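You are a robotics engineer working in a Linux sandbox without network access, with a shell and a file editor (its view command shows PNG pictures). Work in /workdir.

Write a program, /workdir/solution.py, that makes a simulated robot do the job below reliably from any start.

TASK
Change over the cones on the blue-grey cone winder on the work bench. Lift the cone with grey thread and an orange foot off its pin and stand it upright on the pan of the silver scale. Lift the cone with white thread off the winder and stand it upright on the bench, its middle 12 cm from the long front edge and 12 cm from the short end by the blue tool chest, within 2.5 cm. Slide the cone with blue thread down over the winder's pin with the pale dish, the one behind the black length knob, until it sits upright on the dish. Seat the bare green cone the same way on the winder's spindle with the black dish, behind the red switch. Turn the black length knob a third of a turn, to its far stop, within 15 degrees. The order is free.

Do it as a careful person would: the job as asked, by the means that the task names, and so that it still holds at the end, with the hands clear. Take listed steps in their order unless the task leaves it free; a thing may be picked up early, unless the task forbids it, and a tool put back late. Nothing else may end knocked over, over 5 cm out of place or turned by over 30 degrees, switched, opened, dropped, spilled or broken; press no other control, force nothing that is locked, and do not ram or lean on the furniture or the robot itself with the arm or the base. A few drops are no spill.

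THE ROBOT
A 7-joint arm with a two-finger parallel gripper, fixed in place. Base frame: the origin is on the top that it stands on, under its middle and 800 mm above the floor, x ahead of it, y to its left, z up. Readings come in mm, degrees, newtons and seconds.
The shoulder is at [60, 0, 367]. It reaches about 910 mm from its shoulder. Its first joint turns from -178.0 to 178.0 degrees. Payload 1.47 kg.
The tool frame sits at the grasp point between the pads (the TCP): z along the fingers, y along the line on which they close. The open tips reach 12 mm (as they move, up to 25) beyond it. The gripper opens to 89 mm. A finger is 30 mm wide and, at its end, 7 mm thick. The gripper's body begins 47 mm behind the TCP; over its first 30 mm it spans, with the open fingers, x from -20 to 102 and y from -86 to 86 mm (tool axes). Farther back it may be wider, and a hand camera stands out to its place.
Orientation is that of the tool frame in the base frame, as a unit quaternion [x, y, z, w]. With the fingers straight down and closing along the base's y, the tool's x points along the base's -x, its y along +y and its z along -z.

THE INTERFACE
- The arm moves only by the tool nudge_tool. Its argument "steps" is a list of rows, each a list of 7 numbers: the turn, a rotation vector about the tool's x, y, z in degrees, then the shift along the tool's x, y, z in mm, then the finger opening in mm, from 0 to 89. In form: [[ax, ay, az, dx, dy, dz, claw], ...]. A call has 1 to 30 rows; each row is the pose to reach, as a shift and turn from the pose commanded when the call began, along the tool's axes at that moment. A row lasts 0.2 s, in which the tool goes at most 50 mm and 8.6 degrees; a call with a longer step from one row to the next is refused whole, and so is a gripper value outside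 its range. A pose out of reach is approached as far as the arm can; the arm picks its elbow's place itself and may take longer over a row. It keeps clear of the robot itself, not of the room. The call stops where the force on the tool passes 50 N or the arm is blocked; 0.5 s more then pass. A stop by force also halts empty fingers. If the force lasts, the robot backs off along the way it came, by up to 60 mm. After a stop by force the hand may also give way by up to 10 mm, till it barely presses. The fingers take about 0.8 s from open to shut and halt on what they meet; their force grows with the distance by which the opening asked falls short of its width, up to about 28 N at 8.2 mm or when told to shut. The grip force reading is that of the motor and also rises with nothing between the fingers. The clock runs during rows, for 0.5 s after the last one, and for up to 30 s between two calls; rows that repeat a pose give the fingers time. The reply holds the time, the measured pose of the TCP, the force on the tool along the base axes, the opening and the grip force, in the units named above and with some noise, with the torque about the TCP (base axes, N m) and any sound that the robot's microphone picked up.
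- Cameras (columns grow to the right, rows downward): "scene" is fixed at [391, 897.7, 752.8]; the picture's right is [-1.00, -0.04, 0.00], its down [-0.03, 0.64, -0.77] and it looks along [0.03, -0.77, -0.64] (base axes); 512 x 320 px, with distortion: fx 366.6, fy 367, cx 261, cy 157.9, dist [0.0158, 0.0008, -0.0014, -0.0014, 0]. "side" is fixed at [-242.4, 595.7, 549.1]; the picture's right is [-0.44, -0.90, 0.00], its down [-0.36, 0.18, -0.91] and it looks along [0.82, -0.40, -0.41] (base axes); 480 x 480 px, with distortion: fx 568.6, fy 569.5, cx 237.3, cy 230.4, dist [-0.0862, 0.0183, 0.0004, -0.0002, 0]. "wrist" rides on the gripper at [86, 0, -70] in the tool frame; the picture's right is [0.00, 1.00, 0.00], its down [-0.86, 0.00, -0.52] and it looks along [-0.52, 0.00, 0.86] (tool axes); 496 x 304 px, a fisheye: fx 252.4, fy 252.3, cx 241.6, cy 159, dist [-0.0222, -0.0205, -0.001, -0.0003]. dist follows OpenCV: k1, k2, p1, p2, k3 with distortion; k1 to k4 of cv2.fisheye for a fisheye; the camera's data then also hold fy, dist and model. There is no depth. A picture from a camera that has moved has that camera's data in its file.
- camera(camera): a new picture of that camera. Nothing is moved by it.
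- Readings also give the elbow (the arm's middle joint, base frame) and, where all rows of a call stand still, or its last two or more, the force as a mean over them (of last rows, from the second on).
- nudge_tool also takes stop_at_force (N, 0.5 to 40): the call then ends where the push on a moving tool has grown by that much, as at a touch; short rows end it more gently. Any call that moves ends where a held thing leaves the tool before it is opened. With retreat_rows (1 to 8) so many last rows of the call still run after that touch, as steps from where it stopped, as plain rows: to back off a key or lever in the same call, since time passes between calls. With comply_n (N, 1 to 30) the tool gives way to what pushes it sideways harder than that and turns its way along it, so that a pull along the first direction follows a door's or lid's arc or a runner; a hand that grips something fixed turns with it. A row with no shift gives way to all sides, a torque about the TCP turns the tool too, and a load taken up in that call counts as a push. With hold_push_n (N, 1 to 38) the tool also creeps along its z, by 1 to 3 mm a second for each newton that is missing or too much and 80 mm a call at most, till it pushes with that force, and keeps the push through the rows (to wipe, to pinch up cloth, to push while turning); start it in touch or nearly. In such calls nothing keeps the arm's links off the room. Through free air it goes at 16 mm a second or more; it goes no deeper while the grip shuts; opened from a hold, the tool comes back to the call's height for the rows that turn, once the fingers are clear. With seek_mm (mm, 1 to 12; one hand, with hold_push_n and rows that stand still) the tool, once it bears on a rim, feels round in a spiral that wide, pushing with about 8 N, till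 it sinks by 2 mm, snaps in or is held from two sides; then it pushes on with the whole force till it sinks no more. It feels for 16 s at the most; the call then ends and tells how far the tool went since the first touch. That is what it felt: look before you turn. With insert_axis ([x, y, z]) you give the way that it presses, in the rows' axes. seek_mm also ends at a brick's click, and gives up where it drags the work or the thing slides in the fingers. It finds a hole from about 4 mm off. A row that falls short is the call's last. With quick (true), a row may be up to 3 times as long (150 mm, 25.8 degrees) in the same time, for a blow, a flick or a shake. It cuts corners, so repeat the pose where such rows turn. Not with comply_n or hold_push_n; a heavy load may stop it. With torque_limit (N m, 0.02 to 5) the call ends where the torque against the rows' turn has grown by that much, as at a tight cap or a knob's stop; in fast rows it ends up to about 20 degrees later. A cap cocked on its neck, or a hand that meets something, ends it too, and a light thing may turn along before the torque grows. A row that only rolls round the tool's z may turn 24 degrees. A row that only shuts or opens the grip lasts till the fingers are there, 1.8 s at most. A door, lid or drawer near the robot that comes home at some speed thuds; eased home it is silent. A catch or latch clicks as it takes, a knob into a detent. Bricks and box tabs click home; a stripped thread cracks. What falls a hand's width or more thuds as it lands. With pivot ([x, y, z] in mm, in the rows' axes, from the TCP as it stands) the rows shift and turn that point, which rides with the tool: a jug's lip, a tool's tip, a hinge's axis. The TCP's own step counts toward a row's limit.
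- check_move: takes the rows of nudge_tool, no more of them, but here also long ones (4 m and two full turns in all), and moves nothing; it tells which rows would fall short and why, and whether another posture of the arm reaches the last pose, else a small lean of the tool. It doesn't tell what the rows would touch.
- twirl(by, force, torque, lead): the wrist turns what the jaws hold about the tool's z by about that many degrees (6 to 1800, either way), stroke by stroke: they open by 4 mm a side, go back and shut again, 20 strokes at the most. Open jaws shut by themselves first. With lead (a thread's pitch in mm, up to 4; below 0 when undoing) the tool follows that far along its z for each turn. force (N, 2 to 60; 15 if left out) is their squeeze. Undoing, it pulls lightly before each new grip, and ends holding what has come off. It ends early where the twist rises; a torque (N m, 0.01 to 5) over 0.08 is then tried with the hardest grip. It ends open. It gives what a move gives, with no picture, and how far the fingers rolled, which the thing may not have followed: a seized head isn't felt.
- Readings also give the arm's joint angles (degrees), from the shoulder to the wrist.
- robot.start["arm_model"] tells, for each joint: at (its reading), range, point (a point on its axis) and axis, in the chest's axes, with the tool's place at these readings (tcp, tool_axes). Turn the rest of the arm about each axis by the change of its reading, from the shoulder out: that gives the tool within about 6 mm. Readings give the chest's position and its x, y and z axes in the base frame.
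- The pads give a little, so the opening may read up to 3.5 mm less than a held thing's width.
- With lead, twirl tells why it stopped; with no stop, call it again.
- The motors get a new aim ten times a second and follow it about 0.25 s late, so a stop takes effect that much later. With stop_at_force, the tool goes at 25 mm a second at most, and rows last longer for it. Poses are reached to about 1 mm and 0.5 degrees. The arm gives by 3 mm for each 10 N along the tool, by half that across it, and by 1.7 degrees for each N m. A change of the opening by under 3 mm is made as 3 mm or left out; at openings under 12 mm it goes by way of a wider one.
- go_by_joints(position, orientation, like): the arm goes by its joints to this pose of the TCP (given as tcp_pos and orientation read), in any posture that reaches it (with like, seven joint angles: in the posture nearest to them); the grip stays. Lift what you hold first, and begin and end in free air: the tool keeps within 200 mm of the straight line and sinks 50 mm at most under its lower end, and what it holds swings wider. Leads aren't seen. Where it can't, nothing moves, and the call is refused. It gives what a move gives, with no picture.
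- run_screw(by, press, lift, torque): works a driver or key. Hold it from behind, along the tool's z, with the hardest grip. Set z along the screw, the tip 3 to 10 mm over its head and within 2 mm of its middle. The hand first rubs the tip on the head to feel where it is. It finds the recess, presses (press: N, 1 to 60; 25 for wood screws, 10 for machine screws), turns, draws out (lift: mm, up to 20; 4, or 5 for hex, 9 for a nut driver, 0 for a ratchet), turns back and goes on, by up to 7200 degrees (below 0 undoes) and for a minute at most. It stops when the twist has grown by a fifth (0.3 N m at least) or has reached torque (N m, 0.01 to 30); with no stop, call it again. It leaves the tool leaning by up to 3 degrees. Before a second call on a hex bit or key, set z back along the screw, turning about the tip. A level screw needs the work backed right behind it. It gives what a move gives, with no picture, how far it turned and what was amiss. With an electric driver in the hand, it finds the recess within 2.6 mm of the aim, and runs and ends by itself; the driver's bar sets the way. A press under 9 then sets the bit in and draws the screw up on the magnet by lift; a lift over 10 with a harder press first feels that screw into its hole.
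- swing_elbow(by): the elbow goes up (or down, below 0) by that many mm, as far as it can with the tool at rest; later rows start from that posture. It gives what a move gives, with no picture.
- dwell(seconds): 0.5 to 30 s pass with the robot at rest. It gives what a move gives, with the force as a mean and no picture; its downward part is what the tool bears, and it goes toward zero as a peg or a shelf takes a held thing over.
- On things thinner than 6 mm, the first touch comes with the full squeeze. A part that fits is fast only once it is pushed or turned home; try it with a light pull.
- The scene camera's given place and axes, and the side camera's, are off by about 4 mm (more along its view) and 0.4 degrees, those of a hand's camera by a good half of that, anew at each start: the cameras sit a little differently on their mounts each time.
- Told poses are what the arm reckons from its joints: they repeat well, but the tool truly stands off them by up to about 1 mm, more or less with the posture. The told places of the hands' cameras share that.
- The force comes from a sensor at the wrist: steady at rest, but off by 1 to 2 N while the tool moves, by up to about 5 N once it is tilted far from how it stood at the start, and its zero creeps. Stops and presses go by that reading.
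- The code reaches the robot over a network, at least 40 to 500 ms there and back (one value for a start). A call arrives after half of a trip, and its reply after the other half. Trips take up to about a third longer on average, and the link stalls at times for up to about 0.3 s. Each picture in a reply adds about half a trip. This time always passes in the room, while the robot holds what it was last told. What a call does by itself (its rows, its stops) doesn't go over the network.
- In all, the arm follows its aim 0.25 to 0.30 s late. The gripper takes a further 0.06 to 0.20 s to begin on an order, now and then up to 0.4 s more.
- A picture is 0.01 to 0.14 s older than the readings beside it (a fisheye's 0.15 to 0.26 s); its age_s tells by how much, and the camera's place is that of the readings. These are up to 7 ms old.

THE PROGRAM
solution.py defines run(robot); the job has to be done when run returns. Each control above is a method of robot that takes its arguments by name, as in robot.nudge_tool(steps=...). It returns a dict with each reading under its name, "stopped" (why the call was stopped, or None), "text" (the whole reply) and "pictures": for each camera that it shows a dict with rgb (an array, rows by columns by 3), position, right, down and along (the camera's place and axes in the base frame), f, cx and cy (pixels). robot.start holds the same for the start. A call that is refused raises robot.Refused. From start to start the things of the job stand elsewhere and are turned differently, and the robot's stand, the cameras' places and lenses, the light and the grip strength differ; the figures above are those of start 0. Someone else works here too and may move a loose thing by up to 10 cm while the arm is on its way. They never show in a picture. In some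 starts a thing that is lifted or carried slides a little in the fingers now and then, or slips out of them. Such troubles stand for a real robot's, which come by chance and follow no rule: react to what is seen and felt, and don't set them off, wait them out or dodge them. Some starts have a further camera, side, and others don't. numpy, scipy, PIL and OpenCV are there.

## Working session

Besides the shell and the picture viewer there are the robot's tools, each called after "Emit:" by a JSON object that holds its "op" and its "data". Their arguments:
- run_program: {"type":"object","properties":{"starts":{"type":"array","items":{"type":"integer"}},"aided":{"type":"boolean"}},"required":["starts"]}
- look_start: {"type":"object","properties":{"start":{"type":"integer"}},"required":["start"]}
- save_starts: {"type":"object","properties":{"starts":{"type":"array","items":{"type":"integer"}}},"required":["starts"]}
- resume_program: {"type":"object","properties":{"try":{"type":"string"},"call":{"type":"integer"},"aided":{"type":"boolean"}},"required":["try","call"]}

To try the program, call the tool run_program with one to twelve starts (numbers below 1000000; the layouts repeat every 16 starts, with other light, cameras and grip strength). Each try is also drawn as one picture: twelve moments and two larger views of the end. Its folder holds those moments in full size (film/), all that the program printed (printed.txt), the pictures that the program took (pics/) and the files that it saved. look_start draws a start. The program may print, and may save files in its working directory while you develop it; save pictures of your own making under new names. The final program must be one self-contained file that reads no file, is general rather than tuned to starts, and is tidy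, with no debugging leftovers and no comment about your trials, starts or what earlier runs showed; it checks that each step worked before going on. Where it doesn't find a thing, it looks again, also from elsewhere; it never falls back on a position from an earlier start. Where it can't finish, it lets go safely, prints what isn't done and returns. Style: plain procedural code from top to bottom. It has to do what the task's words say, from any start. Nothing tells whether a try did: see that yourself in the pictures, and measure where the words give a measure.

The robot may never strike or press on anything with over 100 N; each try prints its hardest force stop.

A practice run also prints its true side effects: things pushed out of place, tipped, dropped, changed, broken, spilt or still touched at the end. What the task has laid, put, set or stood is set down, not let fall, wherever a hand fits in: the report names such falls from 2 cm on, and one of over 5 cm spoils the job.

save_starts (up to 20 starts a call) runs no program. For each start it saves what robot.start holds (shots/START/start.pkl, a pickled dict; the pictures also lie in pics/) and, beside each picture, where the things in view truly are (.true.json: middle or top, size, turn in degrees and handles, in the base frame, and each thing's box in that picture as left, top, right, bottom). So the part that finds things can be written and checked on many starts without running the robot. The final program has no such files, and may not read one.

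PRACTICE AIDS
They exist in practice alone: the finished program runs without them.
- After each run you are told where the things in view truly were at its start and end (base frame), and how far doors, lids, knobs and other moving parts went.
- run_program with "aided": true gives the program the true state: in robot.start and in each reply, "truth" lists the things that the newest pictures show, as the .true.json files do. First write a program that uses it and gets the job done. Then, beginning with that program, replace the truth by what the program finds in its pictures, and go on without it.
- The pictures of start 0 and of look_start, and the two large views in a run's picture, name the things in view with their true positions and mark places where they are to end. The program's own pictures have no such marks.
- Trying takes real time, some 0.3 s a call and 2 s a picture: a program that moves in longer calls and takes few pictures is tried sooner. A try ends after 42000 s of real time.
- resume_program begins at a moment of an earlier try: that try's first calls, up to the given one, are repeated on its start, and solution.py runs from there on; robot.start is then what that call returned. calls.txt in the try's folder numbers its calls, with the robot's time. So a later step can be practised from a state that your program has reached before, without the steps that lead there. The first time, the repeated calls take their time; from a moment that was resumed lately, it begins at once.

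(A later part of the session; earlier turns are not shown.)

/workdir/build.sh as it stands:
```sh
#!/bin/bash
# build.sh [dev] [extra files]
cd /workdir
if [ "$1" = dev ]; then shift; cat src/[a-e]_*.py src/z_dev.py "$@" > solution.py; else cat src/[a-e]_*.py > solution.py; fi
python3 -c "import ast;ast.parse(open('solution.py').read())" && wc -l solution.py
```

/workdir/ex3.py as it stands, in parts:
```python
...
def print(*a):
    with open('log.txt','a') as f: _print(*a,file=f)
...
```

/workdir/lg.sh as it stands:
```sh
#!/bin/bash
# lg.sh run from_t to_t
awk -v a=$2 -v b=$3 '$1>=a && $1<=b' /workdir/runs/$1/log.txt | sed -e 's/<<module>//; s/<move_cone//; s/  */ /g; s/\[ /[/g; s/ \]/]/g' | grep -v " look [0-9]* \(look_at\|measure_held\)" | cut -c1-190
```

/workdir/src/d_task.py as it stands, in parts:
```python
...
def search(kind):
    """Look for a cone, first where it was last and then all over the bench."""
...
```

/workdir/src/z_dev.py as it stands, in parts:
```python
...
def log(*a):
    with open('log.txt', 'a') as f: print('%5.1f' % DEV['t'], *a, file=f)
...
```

Emit:
{"op": "run_program", "data": {"starts": [312,313,314,315,316,317,318,319,320,321,324,327]}}

```text
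start 312: the program ran to its end; ended at 229 s after 128 calls; force stops 0; side effects: none; picture: runs/011_start312/film.png
truly, at the start (base frame, mm): wound bobbin cone middle [629.0, 99.0, 169.0], turned -135.0 degrees; bench scale pan top [296.0, 157.0, 18.0], turned -135.0 degrees; thread cone middle [749.0, 219.0, 163.0], turned -135.0 degrees; work bench top top [120.0, 21.0, 0.0], turned -135.0 degrees; thread cone middle [411.0, 436.0, 84.0], turned 119.0 degrees; winder supply pin top [749.0, 219.0, 79.0], turned -135.0 degrees; empty cone middle [304.0, 375.0, 84.0], turned -135.0 degrees; winder spindle seat top [629.0, 99.0, 85.0], turned -135.0 degrees; winder length dial middle [675.0, 315.0, 88.0], turned to 0.0 degrees (shut 0.0, open 120.0); winder switch middle [527.0, 166.0, 88.0], turned to 0.0 degrees (shut 0.0, open 60.0); winder spindle middle [629.0, 99.0, 98.0], turned to 0.0 degrees (shut 0.0, open 360.0); gauge plunger middle [290.0, -78.0, 183.0], slid to 49.8 (shut 0.0, open 50.0); bench scale middle [283.0, 170.0, 9.0], turned -135.0 degrees; thickness gauge needle middle [264.0, -56.0, 135.0], turned to 298.8 degrees (shut -5.0, open 305.0); bench scale tare button middle [183.0, 192.0, 19.0], slid to -0.0 (shut 0.0, open 2.0)
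truly, at the end (base frame, mm): wound bobbin cone middle [296.0, 155.0, 102.0], turned -113.0 degrees; bench scale pan top [296.0, 157.0, 18.0], turned -135.0 degrees; thread cone middle [486.0, 541.0, 84.0], turned -139.0 degrees; work bench top top [120.0, 21.0, 0.0], turned -135.0 degrees; thread cone middle [751.0, 218.0, 163.0], turned 87.0 degrees; winder supply pin top [749.0, 219.0, 79.0], turned -135.0 degrees; empty cone middle [630.0, 98.0, 169.0], turned 174.0 degrees; winder spindle seat top [629.0, 99.0, 85.0], turned -135.0 degrees; winder length dial middle [675.0, 315.0, 88.0], turned to 120.0 degrees (shut 0.0, open 120.0); winder switch middle [527.0, 166.0, 88.0], turned to 0.0 degrees (shut 0.0, open 60.0); bench scale middle [283.0, 170.0, 9.0], turned -135.0 degrees
truly, parts that move: winder length dial turns from 0 (shut) to 120 (open) degrees: 0 at the start, 0 to 120 on the way, 120 at the end; winder switch turns from 0 (shut) to 60 (open) degrees: 0 at the start, 0 to 0 on the way, 0 at the end; winder spindle turns from 0 (shut) to 360 (open) degrees: 0 at the start, -1 to 0 on the way, -1 at the end; gauge plunger slides from 0 (shut) to 50 (open) mm: 49.8 at the start, 49.8 to 49.8 on the way, 49.8 at the end; thickness gauge needle turns from -5 (shut) to 305 (open) degrees: 298.8 at the start, 298.8 to 298.8 on the way, 298.8 at the end; bench scale tare button slides from 0 (shut) to 2 (open) mm: -0 at the start, -0 to -0 on the way, -0 at the end; bench power switch turns from 0 (shut) to 90 (open) degrees: 90 at the start, 90 to 90 on the way, 90 at the end
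The cones are changed over and the length knob is at its stop.

start 313: the program ran to its end; ended at 245 s after 135 calls; force stops 0; side effects: none; picture: runs/011_start313/film.png
truly, at the start (base frame, mm): wound bobbin cone middle [594.0, 64.0, 169.0], turned -135.0 degrees; bench scale pan top [260.0, 122.0, 18.0], turned -135.0 degrees; thread cone middle [714.0, 184.0, 163.0], turned -135.0 degrees; work bench top top [85.0, -14.0, 0.0], turned -135.0 degrees; thread cone middle [384.0, 385.0, 84.0], turned 48.0 degrees; winder supply pin top [714.0, 184.0, 79.0], turned -135.0 degrees; empty cone middle [269.0, 339.0, 84.0], turned -135.0 degrees; winder spindle seat top [594.0, 64.0, 85.0], turned -135.0 degrees; winder length dial middle [640.0, 279.0, 88.0], turned to 0.0 degrees (shut 0.0, open 120.0); gauge plunger middle [255.0, -113.0, 183.0], slid to 49.8 (shut 0.0, open 50.0); winder switch middle [491.0, 131.0, 88.0], turned to 0.0 degrees (shut 0.0, open 60.0); winder spindle middle [594.0, 64.0, 98.0], turned to 0.0 degrees (shut 0.0, open 360.0); bench power switch middle [509.0, -311.0, 144.0], turned to 90.0 degrees (shut 0.0, open 90.0); winder plug middle [564.0, -211.0, 70.0], turned -135.0 degrees; bench scale middle [247.0, 134.0, 9.0], turned -135.0 degrees; cone winder cord middle [574.0, -112.0, 9.0]
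truly, at the end (base frame, mm): wound bobbin cone middle [262.0, 122.0, 102.0], turned -111.0 degrees; bench scale pan top [260.0, 122.0, 18.0], turned -135.0 degrees; thread cone middle [452.0, 507.0, 84.0], turned -120.0 degrees; work bench top top [85.0, -14.0, 0.0], turned -135.0 degrees; thread cone middle [714.0, 182.0, 163.0], turned 15.0 degrees; winder supply pin top [714.0, 184.0, 79.0], turned -135.0 degrees; empty cone middle [595.0, 64.0, 169.0], turned 165.0 degrees; winder spindle seat top [594.0, 64.0, 85.0], turned -135.0 degrees; winder length dial middle [640.0, 279.0, 88.0], turned to 120.0 degrees (shut 0.0, open 120.0); winder switch middle [491.0, 131.0, 88.0], turned to 0.0 degrees (shut 0.0, open 60.0); bench scale middle [247.0, 134.0, 9.0], turned -135.0 degrees
truly, parts that move: winder length dial turns from 0 (shut) to 120 (open) degrees: 0 at the start, 0 to 120 on the way, 120 at the end; gauge plunger slides from 0 (shut) to 50 (open) mm: 49.8 at the start, 49.8 to 49.8 on the way, 49.8 at the end; winder switch turns from 0 (shut) to 60 (open) degrees: 0 at the start, 0 to 0 on the way, 0 at the end; winder spindle turns from 0 (shut) to 360 (open) degrees: 0 at the start, -0.6 to 1.2 on the way, 1.2 at the end; bench power switch turns from 0 (shut) to 90 (open) degrees: 90 at the start, 90 to 90 on the way, 90 at the end; bench scale tare button slides from 0 (shut) to 2 (open) mm: -0 at the start, -0 to -0 on the way, -0 at the end; thickness gauge needle turns from -5 (shut) to 305 (open) degrees: 298.8 at the start, 298.8 to 298.8 on the way, 298.8 at the end
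The cones are changed over and the length knob is at its stop.

start 314: the program ran to its end; ended at 258 s after 128 calls; force stops 0; side effects: none; picture: runs/011_start314/film.png
truly, at the start (base frame, mm): wound bobbin cone middle [665.0, 64.0, 169.0], turned -135.0 degrees; bench scale pan top [331.0, 122.0, 18.0], turned -135.0 degrees; thread cone middle [785.0, 184.0, 163.0], turned -135.0 degrees; work bench top top [156.0, -14.0, 0.0], turned -135.0 degrees; thread cone middle [473.0, 384.0, 84.0], turned -131.0 degrees; winder supply pin top [785.0, 184.0, 79.0], turned -135.0 degrees; empty cone middle [351.0, 339.0, 84.0], turned 47.0 degrees; winder spindle seat top [665.0, 64.0, 85.0], turned -135.0 degrees; winder length dial middle [711.0, 279.0, 88.0], turned to 0.0 degrees (shut 0.0, open 120.0); gauge plunger middle [325.0, -113.0, 183.0], slid to 49.8 (shut 0.0, open 50.0); winder switch middle [562.0, 131.0, 88.0], turned to 0.0 degrees (shut 0.0, open 60.0); bench scale middle [318.0, 134.0, 9.0], turned -135.0 degrees; bench scale tare button middle [218.0, 156.0, 19.0], slid to -0.0 (shut 0.0, open 2.0)
truly, at the end (base frame, mm): wound bobbin cone middle [332.0, 120.0, 102.0], turned -120.0 degrees; bench scale pan top [331.0, 122.0, 18.0], turned -135.0 degrees; thread cone middle [520.0, 506.0, 84.0], turned -124.0 degrees; work bench top top [156.0, -14.0, 0.0], turned -135.0 degrees; thread cone middle [783.0, 184.0, 163.0], turned -156.0 degrees; winder supply pin top [785.0, 184.0, 79.0], turned -135.0 degrees; empty cone middle [664.0, 63.0, 169.0], turned 3.0 degrees; winder spindle seat top [665.0, 64.0, 85.0], turned -135.0 degrees; winder length dial middle [711.0, 279.0, 88.0], turned to 120.0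 degrees (shut 0.0, open 120.0); winder switch middle [562.0, 131.0, 88.0], turned to 0.0 degrees (shut 0.0, open 60.0); bench scale middle [318.0, 134.0, 9.0], turned -135.0 degrees
truly, parts that move: winder length dial turns from 0 (shut) to 120 (open) degrees: 0 at the start, 0 to 120 on the way, 120 at the end; gauge plunger slides from 0 (shut) to 50 (open) mm: 49.8 at the start, 49.8 to 49.8 on the way, 49.8 at the end; winder switch turns from 0 (shut) to 60 (open) degrees: 0 at the start, 0 to 0 on the way, 0 at the end; bench scale tare button slides from 0 (shut) to 2 (open) mm: -0 at the start, -0 to -0 on the way, -0 at the end; thickness gauge needle turns from -5 (shut) to 305 (open) degrees: 298.8 at the start, 298.8 to 298.8 on the way, 298.8 at the end; winder spindle turns from 0 (shut) to 360 (open) degrees: 0 at the start, -0.3 to 0 on the way, -0.1 at the end; bench power switch turns from 0 (shut) to 90 (open) degrees: 90 at the start, 90 to 90 on the way, 90 at the end
The cones are changed over and the length knob is at its stop.

start 315: the program ran to its end; ended at 298 s after 164 calls; force stops 0; side effects: none; picture: runs/011_start315/film.png
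truly, at the start (base frame, mm): wound bobbin cone middle [665.0, 134.0, 169.0], turned -135.0 degrees; bench scale pan top [331.0, 192.0, 18.0], turned -135.0 degrees; thread cone middle [785.0, 255.0, 163.0], turned -135.0 degrees; work bench top top [156.0, 57.0, 0.0], turned -135.0 degrees; thread cone middle [490.0, 436.0, 84.0], turned -101.0 degrees; winder supply pin top [785.0, 255.0, 79.0], turned -135.0 degrees; empty cone middle [317.0, 426.0, 84.0], turned 137.0 degrees; winder spindle seat top [665.0, 134.0, 85.0], turned -135.0 degrees; winder length dial middle [711.0, 350.0, 88.0], turned to 0.0 degrees (shut 0.0, open 120.0); winder switch middle [562.0, 202.0, 88.0], turned to 0.0 degrees (shut 0.0, open 60.0); gauge plunger middle [325.0, -42.0, 183.0], slid to 49.8 (shut 0.0, open 50.0); winder spindle middle [665.0, 134.0, 98.0], turned to 0.0 degrees (shut 0.0, open 360.0); bench scale middle [318.0, 205.0, 9.0], turned -135.0 degrees
truly, at the end (base frame, mm): wound bobbin cone middle [330.0, 191.0, 102.0], turned -115.0 degrees; bench scale pan top [331.0, 192.0, 18.0], turned -135.0 degrees; thread cone middle [523.0, 578.0, 84.0], turned -98.0 degrees; work bench top top [156.0, 57.0, 0.0], turned -135.0 degrees; thread cone middle [784.0, 255.0, 163.0], turned -130.0 degrees; winder supply pin top [785.0, 255.0, 79.0], turned -135.0 degrees; empty cone middle [666.0, 133.0, 169.0], turned 87.0 degrees; winder spindle seat top [665.0, 134.0, 85.0], turned -135.0 degrees; winder length dial middle [711.0, 350.0, 88.0], turned to 120.0 degrees (shut 0.0, open 120.0); winder switch middle [562.0, 202.0, 88.0], turned to 0.0 degrees (shut 0.0, open 60.0); bench scale middle [318.0, 205.0, 9.0], turned -135.0 degrees
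truly, parts that move: winder length dial turns from 0 (shut) to 120 (open) degrees: 0 at the start, 0 to 120 on the way, 120 at the end; winder switch turns from 0 (shut) to 60 (open) degrees: 0 at the start, 0 to 0 on the way, 0 at the end; gauge plunger slides from 0 (shut) to 50 (open) mm: 49.8 at the start, 49.8 to 49.8 on the way, 49.8 at the end; winder spindle turns from 0 (shut) to 360 (open) degrees: 0 at the start, -1.9 to 0.5 on the way, -0.2 at the end; bench scale tare button slides from 0 (shut) to 2 (open) mm: -0 at the start, -0 to -0 on the way, -0 at the end; thickness gauge needle turns from -5 (shut) to 305 (open) degrees: 298.8 at the start, 298.8 to 298.8 on the way, 298.8 at the end; bench power switch turns from 0 (shut) to 90 (open) degrees: 90 at the start, 90 to 90 on the way, 90 at the end
Trouble: the grey cone has slid in the fingers.
Trouble: the white cone has slid in the fingers.
The cones are changed over and the length knob is at its stop.

start 316: the program ran to its end; ended at 245 s after 127 calls; force stops 0; side effects: none; picture: runs/011_start316/film.png
truly, at the start (base frame, mm): wound bobbin cone middle [594.0, 64.0, 169.0], turned -135.0 degrees; bench scale pan top [260.0, 122.0, 18.0], turned -135.0 degrees; thread cone middle [714.0, 184.0, 163.0], turned -135.0 degrees; work bench top top [85.0, -14.0, 0.0], turned -135.0 degrees; thread cone middle [458.0, 334.0, 84.0], turned -130.0 degrees; winder supply pin top [714.0, 184.0, 79.0], turned -135.0 degrees; empty cone middle [286.0, 319.0, 84.0], turned 141.0 degrees; winder spindle seat top [594.0, 64.0, 85.0], turned -135.0 degrees; winder length dial middle [640.0, 279.0, 88.0], turned to 0.0 degrees (shut 0.0, open 120.0); winder switch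 middle [491.0, 131.0, 88.0], turned to 0.0 degrees (shut 0.0, open 60.0)
truly, at the end (base frame, mm): wound bobbin cone middle [261.0, 122.0, 102.0], turned -112.0 degrees; bench scale pan top [260.0, 122.0, 18.0], turned -135.0 degrees; thread cone middle [452.0, 508.0, 84.0], turned -100.0 degrees; work bench top top [85.0, -14.0, 0.0], turned -135.0 degrees; thread cone middle [714.0, 184.0, 163.0], turned -152.0 degrees; winder supply pin top [714.0, 184.0, 79.0], turned -135.0 degrees; empty cone middle [594.0, 64.0, 169.0], turned 92.0 degrees; winder spindle seat top [594.0, 64.0, 85.0], turned -135.0 degrees; winder length dial middle [640.0, 279.0, 88.0], turned to 120.0 degrees (shut 0.0, open 120.0); winder switch middle [491.0, 131.0, 88.0], turned to 0.0 degrees (shut 0.0, open 60.0); bench scale middle [247.0, 134.0, 9.0], turned -135.0 degrees
truly, parts that move: winder length dial turns from 0 (shut) to 120 (open) degrees: 0 at the start, 0 to 120 on the way, 120 at the end; winder switch turns from 0 (shut) to 60 (open) degrees: 0 at the start, 0 to 0 on the way, 0 at the end; bench scale tare button slides from 0 (shut) to 2 (open) mm: -0 at the start, -0 to -0 on the way, -0 at the end; gauge plunger slides from 0 (shut) to 50 (open) mm: 49.8 at the start, 49.8 to 49.8 on the way, 49.8 at the end; thickness gauge needle turns from -5 (shut) to 305 (open) degrees: 298.8 at the start, 298.8 to 298.8 on the way, 298.8 at the end; winder spindle turns from 0 (shut) to 360 (open) degrees: 0 at the start, -1.8 to 0 on the way, -1.7 at the end; bench power switch turns from 0 (shut) to 90 (open) degrees: 90 at the start, 90 to 90 on the way, 90 at the end
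The cones are changed over and the length knob is at its stop.

start 317: the program ran to its end; ended at 246 s after 145 calls; force stops 0; side effects: none; picture: runs/011_start317/film.png
truly, at the start (base frame, mm): wound bobbin cone middle [629.0, 99.0, 169.0], turned -135.0 degrees; bench scale pan top [296.0, 157.0, 18.0], turned -135.0 degrees; thread cone middle [749.0, 219.0, 163.0], turned -135.0 degrees; work bench top top [120.0, 21.0, 0.0], turned -135.0 degrees; thread cone middle [467.0, 382.0, 84.0], turned -135.0 degrees; winder supply pin top [749.0, 219.0, 79.0], turned -135.0 degrees; empty cone middle [331.0, 351.0, 84.0], turned 33.0 degrees; winder spindle seat top [629.0, 99.0, 85.0], turned -135.0 degrees; winder length dial middle [675.0, 315.0, 88.0], turned to 0.0 degrees (shut 0.0, open 120.0); gauge plunger middle [290.0, -78.0, 183.0], slid to 49.8 (shut 0.0, open 50.0); bench power switch middle [545.0, -276.0, 144.0], turned to 90.0 degrees (shut 0.0, open 90.0); winder plug middle [600.0, -175.0, 70.0], turned -135.0 degrees; winder spindle middle [629.0, 99.0, 98.0], turned to 0.0 degrees (shut 0.0, open 360.0); winder switch middle [527.0, 166.0, 88.0], turned to 0.0 degrees (shut 0.0, open 60.0); cone winder cord middle [609.0, -77.0, 9.0]; rubber stamp middle [354.0, -297.0, 39.0], turned -45.0 degrees
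truly, at the end (base frame, mm): wound bobbin cone middle [297.0, 158.0, 102.0], turned -117.0 degrees; bench scale pan top [296.0, 157.0, 18.0], turned -135.0 degrees; thread cone middle [488.0, 545.0, 84.0], turned -100.0 degrees; work bench top top [120.0, 21.0, 0.0], turned -135.0 degrees; thread cone middle [750.0, 220.0, 163.0], turned -161.0 degrees; winder supply pin top [749.0, 219.0, 79.0], turned -135.0 degrees; empty cone middle [631.0, 99.0, 169.0], turned -6.0 degrees; winder spindle seat top [629.0, 99.0, 85.0], turned -135.0 degrees; winder length dial middle [675.0, 315.0, 88.0], turned to 120.0 degrees (shut 0.0, open 120.0); winder switch middle [527.0, 166.0, 88.0], turned to 0.0 degrees (shut 0.0, open 60.0); bench scale middle [283.0, 170.0, 9.0], turned -135.0 degrees
truly, parts that move: winder length dial turns from 0 (shut) to 120 (open) degrees: 0 at the start, 0 to 120 on the way, 120 at the end; gauge plunger slides from 0 (shut) to 50 (open) mm: 49.8 at the start, 49.8 to 49.8 on the way, 49.8 at the end; bench power switch turns from 0 (shut) to 90 (open) degrees: 90 at the start, 90 to 90 on the way, 90 at the end; winder spindle turns from 0 (shut) to 360 (open) degrees: 0 at the start, -3.9 to 0 on the way, -3.9 at the end; winder switch turns from 0 (shut) to 60 (open) degrees: 0 at the start, 0 to 0 on the way, 0 at the end; bench scale tare button slides from 0 (shut) to 2 (open) mm: -0 at the start, -0 to -0 on the way, -0 at the end; thickness gauge needle turns from -5 (shut) to 305 (open) degrees: 298.8 at the start, 298.8 to 298.8 on the way, 298.8 at the end
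Trouble: the grey cone slipped out of the fingers.
The cones are changed over and the length knob is at its stop.

start 318: the program ran to its end; ended at 227 s after 128 calls; force stops 0; side effects: none; picture: runs/011_start318/film.png
truly, at the start (base frame, mm): wound bobbin cone middle [629.0, 99.0, 169.0], turned -135.0 degrees; bench scale pan top [296.0, 157.0, 18.0], turned -135.0 degrees; thread cone middle [728.0, 168.0, 162.0], turned 151.0 degrees; work bench top top [120.0, 21.0, 0.0], turned -135.0 degrees; thread cone middle [467.0, 382.0, 84.0], turned -135.0 degrees; winder supply pin top [749.0, 219.0, 79.0], turned -135.0 degrees; empty cone middle [310.0, 405.0, 84.0], turned -173.0 degrees; winder spindle seat top [629.0, 99.0, 85.0], turned -135.0 degrees; winder length dial middle [675.0, 315.0, 88.0], turned to 0.0 degrees (shut 0.0, open 120.0); gauge plunger middle [290.0, -78.0, 183.0], slid to 49.8 (shut 0.0, open 50.0); winder switch middle [527.0, 166.0, 88.0], turned to 0.0 degrees (shut 0.0, open 60.0); winder spindle middle [629.0, 99.0, 98.0], turned to 0.0 degrees (shut 0.0, open 360.0); bench power switch middle [545.0, -276.0, 144.0], turned to 90.0 degrees (shut 0.0, open 90.0); winder plug middle [600.0, -175.0, 70.0], turned -135.0 degrees; cone winder cord middle [609.0, -77.0, 9.0]; bench scale middle [283.0, 170.0, 9.0], turned -135.0 degrees
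truly, at the end (base frame, mm): wound bobbin cone middle [296.0, 158.0, 102.0], turned -111.0 degrees; bench scale pan top [296.0, 157.0, 18.0], turned -135.0 degrees; thread cone middle [486.0, 544.0, 84.0], turned -151.0 degrees; work bench top top [120.0, 21.0, 0.0], turned -135.0 degrees; thread cone middle [750.0, 220.0, 163.0], turned -160.0 degrees; winder supply pin top [749.0, 219.0, 79.0], turned -135.0 degrees; empty cone middle [630.0, 100.0, 169.0], turned 141.0 degrees; winder spindle seat top [629.0, 99.0, 85.0], turned -135.0 degrees; winder length dial middle [675.0, 315.0, 88.0], turned to 120.0 degrees (shut 0.0, open 120.0); winder switch middle [527.0, 166.0, 88.0], turned to 0.0 degrees (shut 0.0, open 60.0); bench scale middle [283.0, 170.0, 9.0], turned -135.0 degrees
truly, parts that move: winder length dial turns from 0 (shut) to 120 (open) degrees: 0 at the start, 0 to 120 on the way, 120 at the end; gauge plunger slides from 0 (shut) to 50 (open) mm: 49.8 at the start, 49.8 to 49.8 on the way, 49.8 at the end; winder switch turns from 0 (shut) to 60 (open) degrees: 0 at the start, 0 to 0 on the way, 0 at the end; winder spindle turns from 0 (shut) to 360 (open) degrees: 0 at the start, -0.9 to 0 on the way, -0.7 at the end; bench power switch turns from 0 (shut) to 90 (open) degrees: 90 at the start, 90 to 90 on the way, 90 at the end; bench scale tare button slides from 0 (shut) to 2 (open) mm: -0 at the start, -0 to -0 on the way, -0 at the end; thickness gauge needle turns from -5 (shut) to 305 (open) degrees: 298.8 at the start, 298.8 to 298.8 on the way, 298.8 at the end
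The cones are changed over and the length knob is at its stop.

start 319: the program ran to its end; ended at 211 s after 122 calls; force stops 0; side effects: none; picture: runs/011_start319/film.png
truly, at the start (base frame, mm): wound bobbin cone middle [665.0, 134.0, 169.0], turned -135.0 degrees; bench scale pan top [331.0, 192.0, 18.0], turned -135.0 degrees; thread cone middle [740.0, 216.0, 162.0], turned 139.0 degrees; work bench top top [156.0, 57.0, 0.0], turned -135.0 degrees; thread cone middle [502.0, 395.0, 84.0], turned -83.0 degrees; winder supply pin top [785.0, 255.0, 79.0], turned -135.0 degrees; empty cone middle [339.0, 410.0, 84.0], turned -135.0 degrees; winder spindle seat top [665.0, 134.0, 85.0], turned -135.0 degrees; winder length dial middle [711.0, 350.0, 88.0], turned to 0.0 degrees (shut 0.0, open 120.0); gauge plunger middle [325.0, -42.0, 183.0], slid to 49.8 (shut 0.0, open 50.0); bench power switch middle [580.0, -240.0, 144.0], turned to 90.0 degrees (shut 0.0, open 90.0); winder plug middle [635.0, -140.0, 70.0], turned -135.0 degrees; rubber stamp middle [389.0, -262.0, 39.0], turned -45.0 degrees; cone winder cord middle [645.0, -42.0, 9.0]; winder spindle middle [665.0, 134.0, 98.0], turned to 0.0 degrees (shut 0.0, open 360.0); printer lid middle [341.0, -369.0, 97.0], turned to -0.0 degrees (shut 0.0, open 105.0)
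truly, at the end (base frame, mm): wound bobbin cone middle [331.0, 193.0, 102.0], turned -112.0 degrees; bench scale pan top [331.0, 192.0, 18.0], turned -135.0 degrees; thread cone middle [523.0, 578.0, 84.0], turned -161.0 degrees; work bench top top [156.0, 57.0, 0.0], turned -135.0 degrees; thread cone middle [784.0, 255.0, 163.0], turned -103.0 degrees; winder supply pin top [785.0, 255.0, 79.0], turned -135.0 degrees; empty cone middle [666.0, 135.0, 169.0], turned 177.0 degrees; winder spindle seat top [665.0, 134.0, 85.0], turned -135.0 degrees; winder length dial middle [711.0, 350.0, 88.0], turned to 120.0 degrees (shut 0.0, open 120.0); winder switch middle [562.0, 202.0, 88.0], turned to 0.0 degrees (shut 0.0, open 60.0); bench scale middle [318.0, 205.0, 9.0], turned -135.0 degrees
truly, parts that move: winder length dial turns from 0 (shut) to 120 (open) degrees: 0 at the start, 0 to 120 on the way, 120 at the end; gauge plunger slides from 0 (shut) to 50 (open) mm: 49.8 at the start, 49.8 to 49.8 on the way, 49.8 at the end; bench power switch turns from 0 (shut) to 90 (open) degrees: 90 at the start, 90 to 90 on the way, 90 at the end; winder spindle turns from 0 (shut) to 360 (open) degrees: 0 at the start, -0.6 to 0.3 on the way, -0.5 at the end; printer lid turns from 0 (shut) to 105 (open) degrees: -0 at the start, -0 to -0 on the way, -0 at the end; winder switch turns from 0 (shut) to 60 (open) degrees: 0 at the start, 0 to 0 on the way, 0 at the end; bench scale tare button slides from 0 (shut) to 2 (open) mm: -0 at the start, -0 to -0 on the way, -0 at the end; thickness gauge needle turns from -5 (shut) to 305 (open) degrees: 298.8 at the start, 298.8 to 298.8 on the way, 298.8 at the end
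The cones are changed over and the length knob is at its stop.

start 320: the program ran to its end; ended at 202 s after 127 calls; force stops 0; side effects: none; picture: runs/011_start320/film.png
truly, at the start (base frame, mm): wound bobbin cone middle [665.0, 64.0, 169.0], turned -135.0 degrees; bench scale pan top [331.0, 122.0, 18.0], turned -135.0 degrees; thread cone middle [785.0, 184.0, 163.0], turned -135.0 degrees; work bench top top [156.0, -14.0, 0.0], turned -135.0 degrees; thread cone middle [480.0, 385.0, 84.0], turned -57.0 degrees; winder supply pin top [785.0, 184.0, 79.0], turned -135.0 degrees; empty cone middle [298.0, 375.0, 84.0], turned 54.0 degrees; winder spindle seat top [665.0, 64.0, 85.0], turned -135.0 degrees; winder length dial middle [711.0, 279.0, 88.0], turned to 0.0 degrees (shut 0.0, open 120.0); winder switch middle [562.0, 131.0, 88.0], turned to 0.0 degrees (shut 0.0, open 60.0); bench scale middle [318.0, 134.0, 9.0], turned -135.0 degrees
truly, at the end (base frame, mm): wound bobbin cone middle [334.0, 122.0, 102.0], turned -117.0 degrees; bench scale pan top [331.0, 122.0, 18.0], turned -135.0 degrees; thread cone middle [523.0, 510.0, 84.0], turned -125.0 degrees; work bench top top [156.0, -14.0, 0.0], turned -135.0 degrees; thread cone middle [786.0, 184.0, 163.0], turned -84.0 degrees; winder supply pin top [785.0, 184.0, 79.0], turned -135.0 degrees; empty cone middle [664.0, 64.0, 169.0], turned -8.0 degrees; winder spindle seat top [665.0, 64.0, 85.0], turned -135.0 degrees; winder length dial middle [711.0, 279.0, 88.0], turned to 120.0 degrees (shut 0.0, open 120.0); winder switch middle [562.0, 131.0, 88.0], turned to 0.0 degrees (shut 0.0, open 60.0); bench scale middle [318.0, 134.0, 9.0], turned -135.0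 degrees
truly, parts that move: winder length dial turns from 0 (shut) to 120 (open) degrees: 0 at the start, 0 to 120 on the way, 120 at the end; winder switch turns from 0 (shut) to 60 (open) degrees: 0 at the start, 0 to 0 on the way, 0 at the end; bench scale tare button slides from 0 (shut) to 2 (open) mm: -0 at the start, -0 to -0 on the way, -0 at the end; gauge plunger slides from 0 (shut) to 50 (open) mm: 49.8 at the start, 49.8 to 49.8 on the way, 49.8 at the end; thickness gauge needle turns from -5 (shut) to 305 (open) degrees: 298.8 at the start, 298.8 to 298.8 on the way, 298.8 at the end; winder spindle turns from 0 (shut) to 360 (open) degrees: 0 at the start, -1.1 to 0 on the way, -1.1 at the end; bench power switch turns from 0 (shut) to 90 (open) degrees: 90 at the start, 90 to 90 on the way, 90 at the end
The cones are changed over and the length knob is at its stop.

start 321: the program ran to its end; ended at 211 s after 128 calls; force stops 0; side effects: none; picture: runs/011_start321/film.png
truly, at the start (base frame, mm): wound bobbin cone middle [629.0, 99.0, 169.0], turned -135.0 degrees; bench scale pan top [296.0, 157.0, 18.0], turned -135.0 degrees; thread cone middle [749.0, 219.0, 163.0], turned -135.0 degrees; work bench top top [120.0, 21.0, 0.0], turned -135.0 degrees; thread cone middle [457.0, 409.0, 84.0], turned 50.0 degrees; winder supply pin top [749.0, 219.0, 79.0], turned -135.0 degrees; empty cone middle [304.0, 375.0, 84.0], turned -135.0 degrees; winder spindle seat top [629.0, 99.0, 85.0], turned -135.0 degrees; winder length dial middle [675.0, 315.0, 88.0], turned to 0.0 degrees (shut 0.0, open 120.0); gauge plunger middle [290.0, -78.0, 183.0], slid to 49.8 (shut 0.0, open 50.0); bench power switch middle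 [545.0, -276.0, 144.0], turned to 90.0 degrees (shut 0.0, open 90.0); winder plug middle [600.0, -175.0, 70.0], turned -135.0 degrees; rubber stamp middle [354.0, -297.0, 39.0], turned -45.0 degrees; printer lid middle [306.0, -405.0, 97.0], turned to -0.0 degrees (shut 0.0, open 105.0); cone winder cord middle [609.0, -77.0, 9.0]; winder spindle middle [629.0, 99.0, 98.0], turned to 0.0 degrees (shut 0.0, open 360.0)
truly, at the end (base frame, mm): wound bobbin cone middle [297.0, 155.0, 102.0], turned -113.0 degrees; bench scale pan top [296.0, 157.0, 18.0], turned -135.0 degrees; thread cone middle [487.0, 542.0, 84.0], turned -104.0 degrees; work bench top top [120.0, 21.0, 0.0], turned -135.0 degrees; thread cone middle [751.0, 218.0, 163.0], turned 22.0 degrees; winder supply pin top [749.0, 219.0, 79.0], turned -135.0 degrees; empty cone middle [629.0, 98.0, 169.0], turned 174.0 degrees; winder spindle seat top [629.0, 99.0, 85.0], turned -135.0 degrees; winder length dial middle [675.0, 315.0, 88.0], turned to 120.0 degrees (shut 0.0, open 120.0); winder switch middle [527.0, 166.0, 88.0], turned to 0.0 degrees (shut 0.0, open 60.0); bench scale middle [283.0, 170.0, 9.0], turned -135.0 degrees
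truly, parts that move: winder length dial turns from 0 (shut) to 120 (open) degrees: 0 at the start, 0 to 120 on the way, 120 at the end; gauge plunger slides from 0 (shut) to 50 (open) mm: 49.8 at the start, 49.8 to 49.8 on the way, 49.8 at the end; bench power switch turns from 0 (shut) to 90 (open) degrees: 90 at the start, 90 to 90 on the way, 90 at the end; printer lid turns from 0 (shut) to 105 (open) degrees: -0 at the start, -0 to -0 on the way, -0 at the end; winder spindle turns from 0 (shut) to 360 (open) degrees: 0 at the start, -1.9 to 0 on the way, -1.7 at the end; winder switch turns from 0 (shut) to 60 (open) degrees: 0 at the start, 0 to 0 on the way, 0 at the end; bench scale tare button slides from 0 (shut) to 2 (open) mm: -0 at the start, -0 to -0 on the way, -0 at the end; thickness gauge needle turns from -5 (shut) to 305 (open) degrees: 298.8 at the start, 298.8 to 298.8 on the way, 298.8 at the end
The cones are changed over and the length knob is at its stop.

start 324: the program ran to its end; ended at 300 s after 176 calls; force stops 0; side effects: none; picture: runs/011_start324/film.png
truly, at the start (base frame, mm): wound bobbin cone middle [665.0, 134.0, 169.0], turned -135.0 degrees; bench scale pan top [331.0, 192.0, 18.0], turned -135.0 degrees; thread cone middle [731.0, 228.0, 162.0], turned 136.0 degrees; work bench top top [156.0, 57.0, 0.0], turned -135.0 degrees; thread cone middle [502.0, 417.0, 84.0], turned -135.0 degrees; winder supply pin top [785.0, 255.0, 79.0], turned -135.0 degrees; empty cone middle [339.0, 410.0, 84.0], turned -135.0 degrees; winder spindle seat top [665.0, 134.0, 85.0], turned -135.0 degrees; winder length dial middle [711.0, 350.0, 88.0], turned to 0.0 degrees (shut 0.0, open 120.0); gauge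 plunger middle [325.0, -42.0, 183.0], slid to 49.8 (shut 0.0, open 50.0); winder switch middle [562.0, 202.0, 88.0], turned to 0.0 degrees (shut 0.0, open 60.0); bench power switch middle [580.0, -240.0, 144.0], turned to 90.0 degrees (shut 0.0, open 90.0); winder spindle middle [665.0, 134.0, 98.0], turned to 0.0 degrees (shut 0.0, open 360.0); winder plug middle [635.0, -140.0, 70.0], turned -135.0 degrees; bench scale middle [318.0, 205.0, 9.0], turned -135.0 degrees; cone winder cord middle [645.0, -42.0, 9.0]
truly, at the end (base frame, mm): wound bobbin cone middle [328.0, 193.0, 102.0], turned -115.0 degrees; bench scale pan top [331.0, 192.0, 18.0], turned -135.0 degrees; thread cone middle [521.0, 578.0, 84.0], turned 164.0 degrees; work bench top top [156.0, 57.0, 0.0], turned -135.0 degrees; thread cone middle [784.0, 255.0, 163.0], turned -152.0 degrees; winder supply pin top [785.0, 255.0, 79.0], turned -135.0 degrees; empty cone middle [665.0, 134.0, 169.0], turned -179.0 degrees; winder spindle seat top [665.0, 134.0, 85.0], turned -135.0 degrees; winder length dial middle [711.0, 350.0, 88.0], turned to 120.0 degrees (shut 0.0, open 120.0); winder switch middle [562.0, 202.0, 88.0], turned to 0.0 degrees (shut 0.0, open 60.0); bench scale middle [318.0, 205.0, 9.0], turned -135.0 degrees
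truly, parts that move: winder length dial turns from 0 (shut) to 120 (open) degrees: 0 at the start, 0 to 120 on the way, 120 at the end; gauge plunger slides from 0 (shut) to 50 (open) mm: 49.8 at the start, 49.8 to 49.8 on the way, 49.8 at the end; winder switch turns from 0 (shut) to 60 (open) degrees: 0 at the start, 0 to 0 on the way, 0 at the end; bench power switch turns from 0 (shut) to 90 (open) degrees: 90 at the start, 90 to 90 on the way, 90 at the end; winder spindle turns from 0 (shut) to 360 (open) degrees: 0 at the start, 0 to 1.3 on the way, 1.2 at the end; bench scale tare button slides from 0 (shut) to 2 (open) mm: -0 at the start, -0 to -0 on the way, -0 at the end; thickness gauge needle turns from -5 (shut) to 305 (open) degrees: 298.8 at the start, 298.8 to 298.8 on the way, 298.8 at the end
Trouble: the blue cone slipped out of the fingers.
Trouble: the blue cone slipped out of the fingers.
The cones are changed over and the length knob is at its stop.

start 327: the program ran to its end; ended at 216 s after 122 calls; force stops 0; side effects: none; picture: runs/011_start327/film.png
truly, at the start (base frame, mm): wound bobbin cone middle [629.0, 99.0, 169.0], turned -135.0 degrees; bench scale pan top [296.0, 157.0, 18.0], turned -135.0 degrees; thread cone middle [727.0, 171.0, 162.0], turned 43.0 degrees; work bench top top [120.0, 21.0, 0.0], turned -135.0 degrees; thread cone middle [467.0, 382.0, 84.0], turned -135.0 degrees; winder supply pin top [749.0, 219.0, 79.0], turned -135.0 degrees; empty cone middle [348.0, 331.0, 84.0], turned -151.0 degrees; winder spindle seat top [629.0, 99.0, 85.0], turned -135.0 degrees; winder length dial middle [675.0, 315.0, 88.0], turned to 0.0 degrees (shut 0.0, open 120.0); gauge plunger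 middle [290.0, -78.0, 183.0], slid to 49.8 (shut 0.0, open 50.0); bench power switch middle [545.0, -276.0, 144.0], turned to 90.0 degrees (shut 0.0, open 90.0); winder plug middle [600.0, -175.0, 70.0], turned -135.0 degrees
truly, at the end (base frame, mm): wound bobbin cone middle [297.0, 155.0, 102.0], turned -112.0 degrees; bench scale pan top [296.0, 157.0, 18.0], turned -135.0 degrees; thread cone middle [484.0, 540.0, 84.0], turned 81.0 degrees; work bench top top [120.0, 21.0, 0.0], turned -135.0 degrees; thread cone middle [750.0, 218.0, 163.0], turned -161.0 degrees; winder supply pin top [749.0, 219.0, 79.0], turned -135.0 degrees; empty cone middle [630.0, 99.0, 169.0], turned 174.0 degrees; winder spindle seat top [629.0, 99.0, 85.0], turned -135.0 degrees; winder length dial middle [675.0, 315.0, 88.0], turned to 120.0 degrees (shut 0.0, open 120.0); winder switch middle [527.0, 166.0, 88.0], turned to 0.0 degrees (shut 0.0, open 60.0); bench scale middle [283.0, 170.0, 9.0], turned -135.0 degrees
truly, parts that move: winder length dial turns from 0 (shut) to 120 (open) degrees: 0 at the start, 0 to 120 on the way, 120 at the end; gauge plunger slides from 0 (shut) to 50 (open) mm: 49.8 at the start, 49.8 to 49.8 on the way, 49.8 at the end; bench power switch turns from 0 (shut) to 90 (open) degrees: 90 at the start, 90 to 90 on the way, 90 at the end; winder switch turns from 0 (shut) to 60 (open) degrees: 0 at the start, 0 to 0 on the way, 0 at the end; bench scale tare button slides from 0 (shut) to 2 (open) mm: -0 at the start, -0 to -0 on the way, -0 at the end; thickness gauge needle turns from -5 (shut) to 305 (open) degrees: 298.8 at the start, 298.8 to 298.8 on the way, 298.8 at the end; winder spindle turns from 0 (shut) to 360 (open) degrees: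 0 at the start, -0.3 to 0.7 on the way, 0.7 at the end
The cones are changed over and the length knob is at its stop.
```

```bash
cd /workdir && grep TROUBLE runs/011_*/log.txt; python3 - <<'EOF'
import re,glob,numpy as np
for f in sorted(glob.glob('runs/01[01]_*/log.txt')):
    for l in open(f):
        m=re.search(r'F \[(.*?)\]',l)
        if m:
            F=np.array(eval(m.group(1)))
            if np.linalg.norm(F)>8: print(f[5:17],re.sub(' +',' ',l)[:150].rstrip())
EOF
```

```text
runs/011_start315/log.txt: 46.9 TROUBLE the grey cone has slid in the fingers
runs/011_start315/log.txt:112.8 TROUBLE the white cone has slid in the fingers
runs/011_start317/log.txt: 46.1 TROUBLE the grey cone slipped out of the fingers
runs/011_start324/log.txt:161.0 TROUBLE the blue cone slipped out of the fingers
runs/011_start324/log.txt:195.1 TROUBLE the blue cone slipped out of the fingers
011_start320 173.7 #111 set_fingers<turn_knob<<module> n 1 [-182. -120.1 115.5] yaw -47 pitch 90 F [-7.5, -5.5, 3.1] w 9.9 q [ 20 67 8 47 -8 66 -107]
```

```bash
cd /workdir && t=$(grep TROUBLE runs/011_start324/log.txt | head -1 | awk '{print int($1)}'); ./lg.sh 011_start324 $((t-8)) $((t+95)) | grep -v "best_pose\|look " | cut -c1-170
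```

```text
155.5 #93 set_fingers<take n 1 [-85.2 -314.1 90.8] yaw 5 pitch 28 F [-1.5, -0.8, 0.1] w 61.6 q [60 43 -5 112 -114 46 -24] 
157.9 #94 lift_clear<_run_code n 5 [-85.3 -314.1 129.] yaw 5 pitch 28 F [-0.9, -0.6, -2.4] w 61.6 q [59 37 -5 115 -112 44 -28] 
157.9 measure_held ([0.9, 0.93], '[81.5 0. 42.6] pitch 28.0 foot [-84.7 -314.2 37.] tilt 0.2 ') (0.1s)
157.9 plan_route [[-105, -205, 221], [-125, -95, 298]] gap 40 (0.4s)
161.0 #96 travel<put n 8 [-114.1 -153.1 252.8] yaw -13 pitch 21 F [-0.8, -0.3, 0.0] w 0.0 q [51 31 -11 107 -99 47 -44] stopped in row 6: the held thing left the tool; the
161.0 TROUBLE the blue cone slipped out of the fingers
165.1 #97 let_go<_run_code n 9 [-68.9 -225.8 267.5] yaw -13 pitch 21 F [-0.6, -0.1, -0.4] w 0.0 q [58 22 -8 118 -94 55 -43] 
165.1 next_step blue (0.0s)
165.1 plan_route [[-31, -202, 296], [83, -131, 380]] gap 50 (0.0s)
168.2 #98 travel<look_from<search n 12 [82.6 -130.9 380.6] yaw -10 pitch 90 F [0.0, 0.1, -0.4] w 0.0 q [37 1 -17 107 0 72 -150] 
168.2 plan_route [[70, -174, 380], [32, -303, 380]] gap 50 (0.0s)
170.4 #100 travel<look_from<search n 5 [31.4 -303.1 379.5] yaw 12 pitch 90 F [-0.7, -0.1, -0.1] w 0.0 q [46 3 -5 105 0 72 -150] 
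170.4 find_cone ('blue', 2, [0.84, 0.84, 0.84], '[-72.5 -225.9 0.] tilt 0.0 ') (1.1s)
170.4 next_step blue (0.0s)
170.4 plan_route [[15, -307, 342], [-35, -319, 230]] gap 50 (0.0s)
174.5 #102 travel<approach<take n 8 [-34.9 -317.7 230.7] yaw -23 pitch 65 F [-1.2, -0.7, 0.1] w 86.3 q [60 19 -10 113 -30 45 -85] 
174.5 find_cone ('blue', 1, [0.92, 0.93], '[-72.5 -226. 0.] tilt 0.0 ') (0.1s)
174.5 find_cone ('blue', 1, [0.92, 0.93], '[-72.6 -226. 0.] tilt 0.0 ') (0.1s)
174.5 plan_route [[-36, -315, 202], [-41, -305, 115]] gap 49 (0.0s)
178.1 #105 travel<approach<take n 7 [-40.8 -305.8 115.1] yaw -23 pitch 28 F [-0.6, -0.4, -0.5] w 86.3 q [81 45 -23 109 -68 50 -37] 
178.1 find_cone ('blue', 1, [0.93, 0.94], '[-72.4 -226.4 0.] tilt 0.0 ') (0.1s)
178.1 find_cone ('blue', 1, [0.93, 0.94], '[-72.2 -227. 0.] tilt 0.0 ') (0.1s)
178.1 find_cone ('blue', 2, [0.94, 0.94], '[-72.6 -226.2 0.] tilt 0.0 ') (0.2s)
178.1 plan_route [[-41, -306, 115], [-41, -305, 115]] gap 49 (0.0s)
180.6 #108 travel<take n 1 [-40.3 -304.6 115.4] yaw -23 pitch 28 F [-0.8, 0.0, -0.4] w 86.3 q [81 45 -23 109 -67 51 -37] 
184.7 #109 take<_run_code n 9 [-73. -225.7 99.2] yaw -23 pitch 28 F [-0.5, -0.1, -0.1] w 86.3 q [73 51 -26 104 -73 43 -36] 
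184.7 find_cone ('grey', 1, [-0.35, 0.29, 0.29], None) (0.1s)
184.7 find_cone ('white', 1, [0.71, 0.72, 0.73], '[-220.3 -415.3 0.] tilt 0.0 ') (0.4s)
188.4 #112 set_fingers<take n 1 [-72.8 -225.9 99.2] yaw -23 pitch 28 F [-0.5, 0.3, -0.3] w 61.6 q [73 51 -26 104 -73 43 -36] 
192.4 #113 lift_clear<_run_code n 10 [-88.3 -284.4 138.1] yaw -23 pitch 28 F [-0.7, -0.2, -2.6] w 61.6 q [76 47 -23 101 -67 51 -43] 
192.4 measure_held ([0.89, 0.9], '[88.8 -0. 46.7] pitch 28.0 foot [-88.6 -284.2 37.7] tilt 0.4 ') (0.1s)
192.4 plan_route [[-103, -209, 228], [-125, -97, 306]] gap 32 (0.3s)
195.1 #115 travel<put n 7 [-107.4 -186.3 237.7] yaw -21 pitch 23 F [-0.9, -0.3, -0.2] w 0.0 q [72 38 -31 104 -75 45 -49] stopped in row 4: the held thing left the tool; t
195.1 TROUBLE the blue cone slipped out of the fingers
199.2 #116 let_go<_run_code n 9 [-72.9 -264.4 252.6] yaw -21 pitch 23 F [-1.0, -0.5, 0.0] w 0.0 q [80 31 -27 110 -72 55 -48] 
199.2 next_step blue (0.0s)
199.2 plan_route [[-32, -237, 284], [90, -155, 380]] gap 50 (0.0s)
202.3 #117 travel<look_from<search n 12 [89.7 -155.8 380.2] yaw -7 pitch 90 F [0.2, -0.4, 0.0] w 0.0 q [60 -3 -36 111 -2 71 -149] 
203.8 #119 travel<look_from<search n 0 [89.7 -155.1 379.9] yaw -7 pitch 90 F [0.0, -0.2, 0.3] w 0.0 q [60 -3 -36 110 -2 72 -149] 
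203.8 plan_route [[79, -199, 380], [48, -330, 380]] gap 50 (0.0s)
205.5 #120 travel<look_from<search n 5 [47.6 -330.8 381.2] yaw 15 pitch 90 F [-0.4, 0.0, 0.3] w 0.0 q [68 0 -24 108 0 72 -150] 
205.5 find_cone ('blue', 2, [0.85, 0.85, 0.85], '[-89.2 -271.4 0.] tilt 0.0 ') (1.1s)
205.5 next_step knob (0.0s)
205.5 plan_route [[2, -289, 365], [-135, -163, 315]] gap 50 (0.0s)
210.0 #122 travel<turn_knob n 11 [-135.2 -162.5 315.8] yaw -45 pitch 83 F [-0.3, -0.9, -0.2] w 30.0 q [52 43 -36 66 25 71 -116] 
212.5 #123 look_at_knob<turn_knob n 5 [-174.5 -123.5 186.2] yaw -45 pitch 83 F [-0.7, -0.6, 0.2] w 30.0 q [42 62 -29 52 28 65 -117] 
212.5 read_knob 0.0 (0.3s)
214.9 #125 turn_knob<_run_code n 1 [-175. -122. 185.1] yaw -45 pitch 83 F [-0.6, -0.9, 0.1] w 30.0 q [42 62 -29 52 28 65 -117] 
218.4 #126 turn_knob<_run_code n 7 [-182.6 -121.6 115.6] yaw -45 pitch 83 F [-0.3, -0.3, -0.1] w 30.0 q [40 70 -28 48 30 60 -118] 
219.7 #127 set_fingers<turn_knob n 1 [-182.9 -121.6 115.4] yaw -45 pitch 83 F [2.0, 0.6, 0.0] w 11.2 q [40 70 -28 48 30 61 -117] 
221.1 #128 set_fingers<turn_knob n 1 [-182.8 -121.5 115.4] yaw -45 pitch 83 F [-0.3, -0.6, 0.0] w 14.8 q [40 70 -28 48 30 61 -117] 
227.2 #129 turn_knob<_run_code n 28 [-182.5 -120.4 116.1] yaw -178 pitch 84 F [-1.5, -1.3, 1.1] w 17.6 q [46 75 -45 45 47 66 12] stopped in row 28: the torque grew by the
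228.5 #130 set_fingers<turn_knob n 1 [-182.5 -120.3 116.2] yaw -179 pitch 83 F [-0.2, -0.2, 0.2] w 30.4 q [46 75 -44 46 47 66 12] 
230.2 #131 turn_knob<_run_code n 5 [-175. -123.5 184.6] yaw -179 pitch 84 F [-0.8, -0.4, 0.1] w 30.4 q [48 67 -46 50 45 70 12] 
231.4 #132 look_at_knob<turn_knob n 3 [-175.1 -123.3 186.2] yaw -165 pitch 83 F [-0.5, -0.3, 0.2] w 30.4 q [47 66 -44 51 42 69 -2] 
231.4 read_knob 122.0 (0.3s)
235.1 #134 turn_knob<_run_code n 11 [-171.2 -122.8 214.6] yaw -105 pitch 83 F [-0.2, -0.8, 0.3] w 30.4 q [45 61 -37 52 34 69 -59] 
237.9 #135 turn_knob<_run_code n 11 [-135.1 -163.5 316.1] yaw -45 pitch 83 F [-0.5, -0.2, 0.4] w 30.4 q [52 43 -35 65 25 72 -116] 
237.9 next_step blue (0.0s)
239.2 #136 travel<approach<take n 0 [-135.1 -163.6 316.] yaw -45 pitch 83 F [-0.2, 0.0, 0.3] w 30.4 q [46 41 -24 66 17 70 -112] 
239.2 plan_route [[-106, -208, 294], [-17, -340, 230]] gap 50 (0.0s)
241.7 #137 travel<approach<take n 9 [-16.3 -340.6 229.7] yaw 2 pitch 65 F [-1.0, -0.5, -0.3] w 85.6 q [78 13 -29 126 -26 28 -109] 
241.7 find_cone ('blue', 1, [0.91, 0.93], '[-89.6 -271.2 0.] tilt 0.0 ') (0.1s)
241.7 find_cone ('blue', 1, [0.92, 0.93], '[-89.6 -271.3 0.] tilt 0.0 ') (0.1s)
244.0 #140 travel<approach<take n 0 [-16.6 -340.3 229.8] yaw 2 pitch 65 F [-0.8, -0.4, -0.1] w 85.6 q [78 13 -29 126 -26 28 -109] 
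244.0 plan_route [[-19, -338, 199], [-28, -330, 105]] gap 43 (0.0s)
246.3 #141 travel<approach<take n 7 [-28.1 -328.7 105.] yaw 1 pitch 28 F [-0.9, -0.2, -0.3] w 85.6 q [113 62 -60 121 -88 11 -14] 
246.3 find_cone ('blue', 1, [0.94, 0.95], '[-82.6 -320. 0.] tilt 0.0 ') (0.1s)
246.3 find_cone ('blue', 1, [0.94, 0.95], '[-82.9 -320. 0.] tilt 0.0 ') (0.1s)
249.2 #144 travel<approach<take n 0 [-28.5 -329.6 105.7] yaw 1 pitch 28 F [-0.4, -0.6, 0.0] w 85.6 q [74 37 -15 122 -106 45 -20] 
249.2 plan_route [[-23, -343, 137], [-5, -383, 230]] gap 5 (0.0s)
251.4 #145 travel<approach<take n 7 [-4.9 -382.5 229.6] yaw 6 pitch 65 F [-0.4, -0.4, 0.0] w 85.6 q [57 11 -2 127 -37 31 -101] 
251.4 find_cone ('blue', 1, [0.92, 0.93], '[-83.7 -318.3 0.] tilt 0.0 ') (0.1s)
251.4 find_cone ('blue', 1, [0.92, 0.93], '[-83.7 -318.4 0.] tilt 0.0 ') (0.1s)
251.4 plan_route [[-8, -380, 198], [-18, -372, 105]] gap 43 (0.0s)
254.8 #148 travel<approach<take n 7 [-18.2 -371.9 105.] yaw 6 pitch 28 F [-1.1, 0.0, 0.0] w 85.6 q [78 36 -14 124 -106 46 -20] 
254.8 find_cone ('blue', 1, [0.92, 0.93], '[-83.2 -319.2 0.] tilt 0.0 ') (0.1s)
254.8 find_cone ('blue', 1, [0.92, 0.93], '[-83. -319.3 0.] tilt 0.0 ') (0.1s)
254.8 find_cone ('blue', 2, [0.93, 0.93], '[-83.3 -318.9 0.] tilt 0.0 ') (0.2s)
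254.8 plan_route [[-18, -372, 105], [-17, -373, 105]] gap 43 (0.0s)
```

```bash
cd /workdir && ./build.sh dev src/x_tip.py
```

```text
1618 solution.py
```

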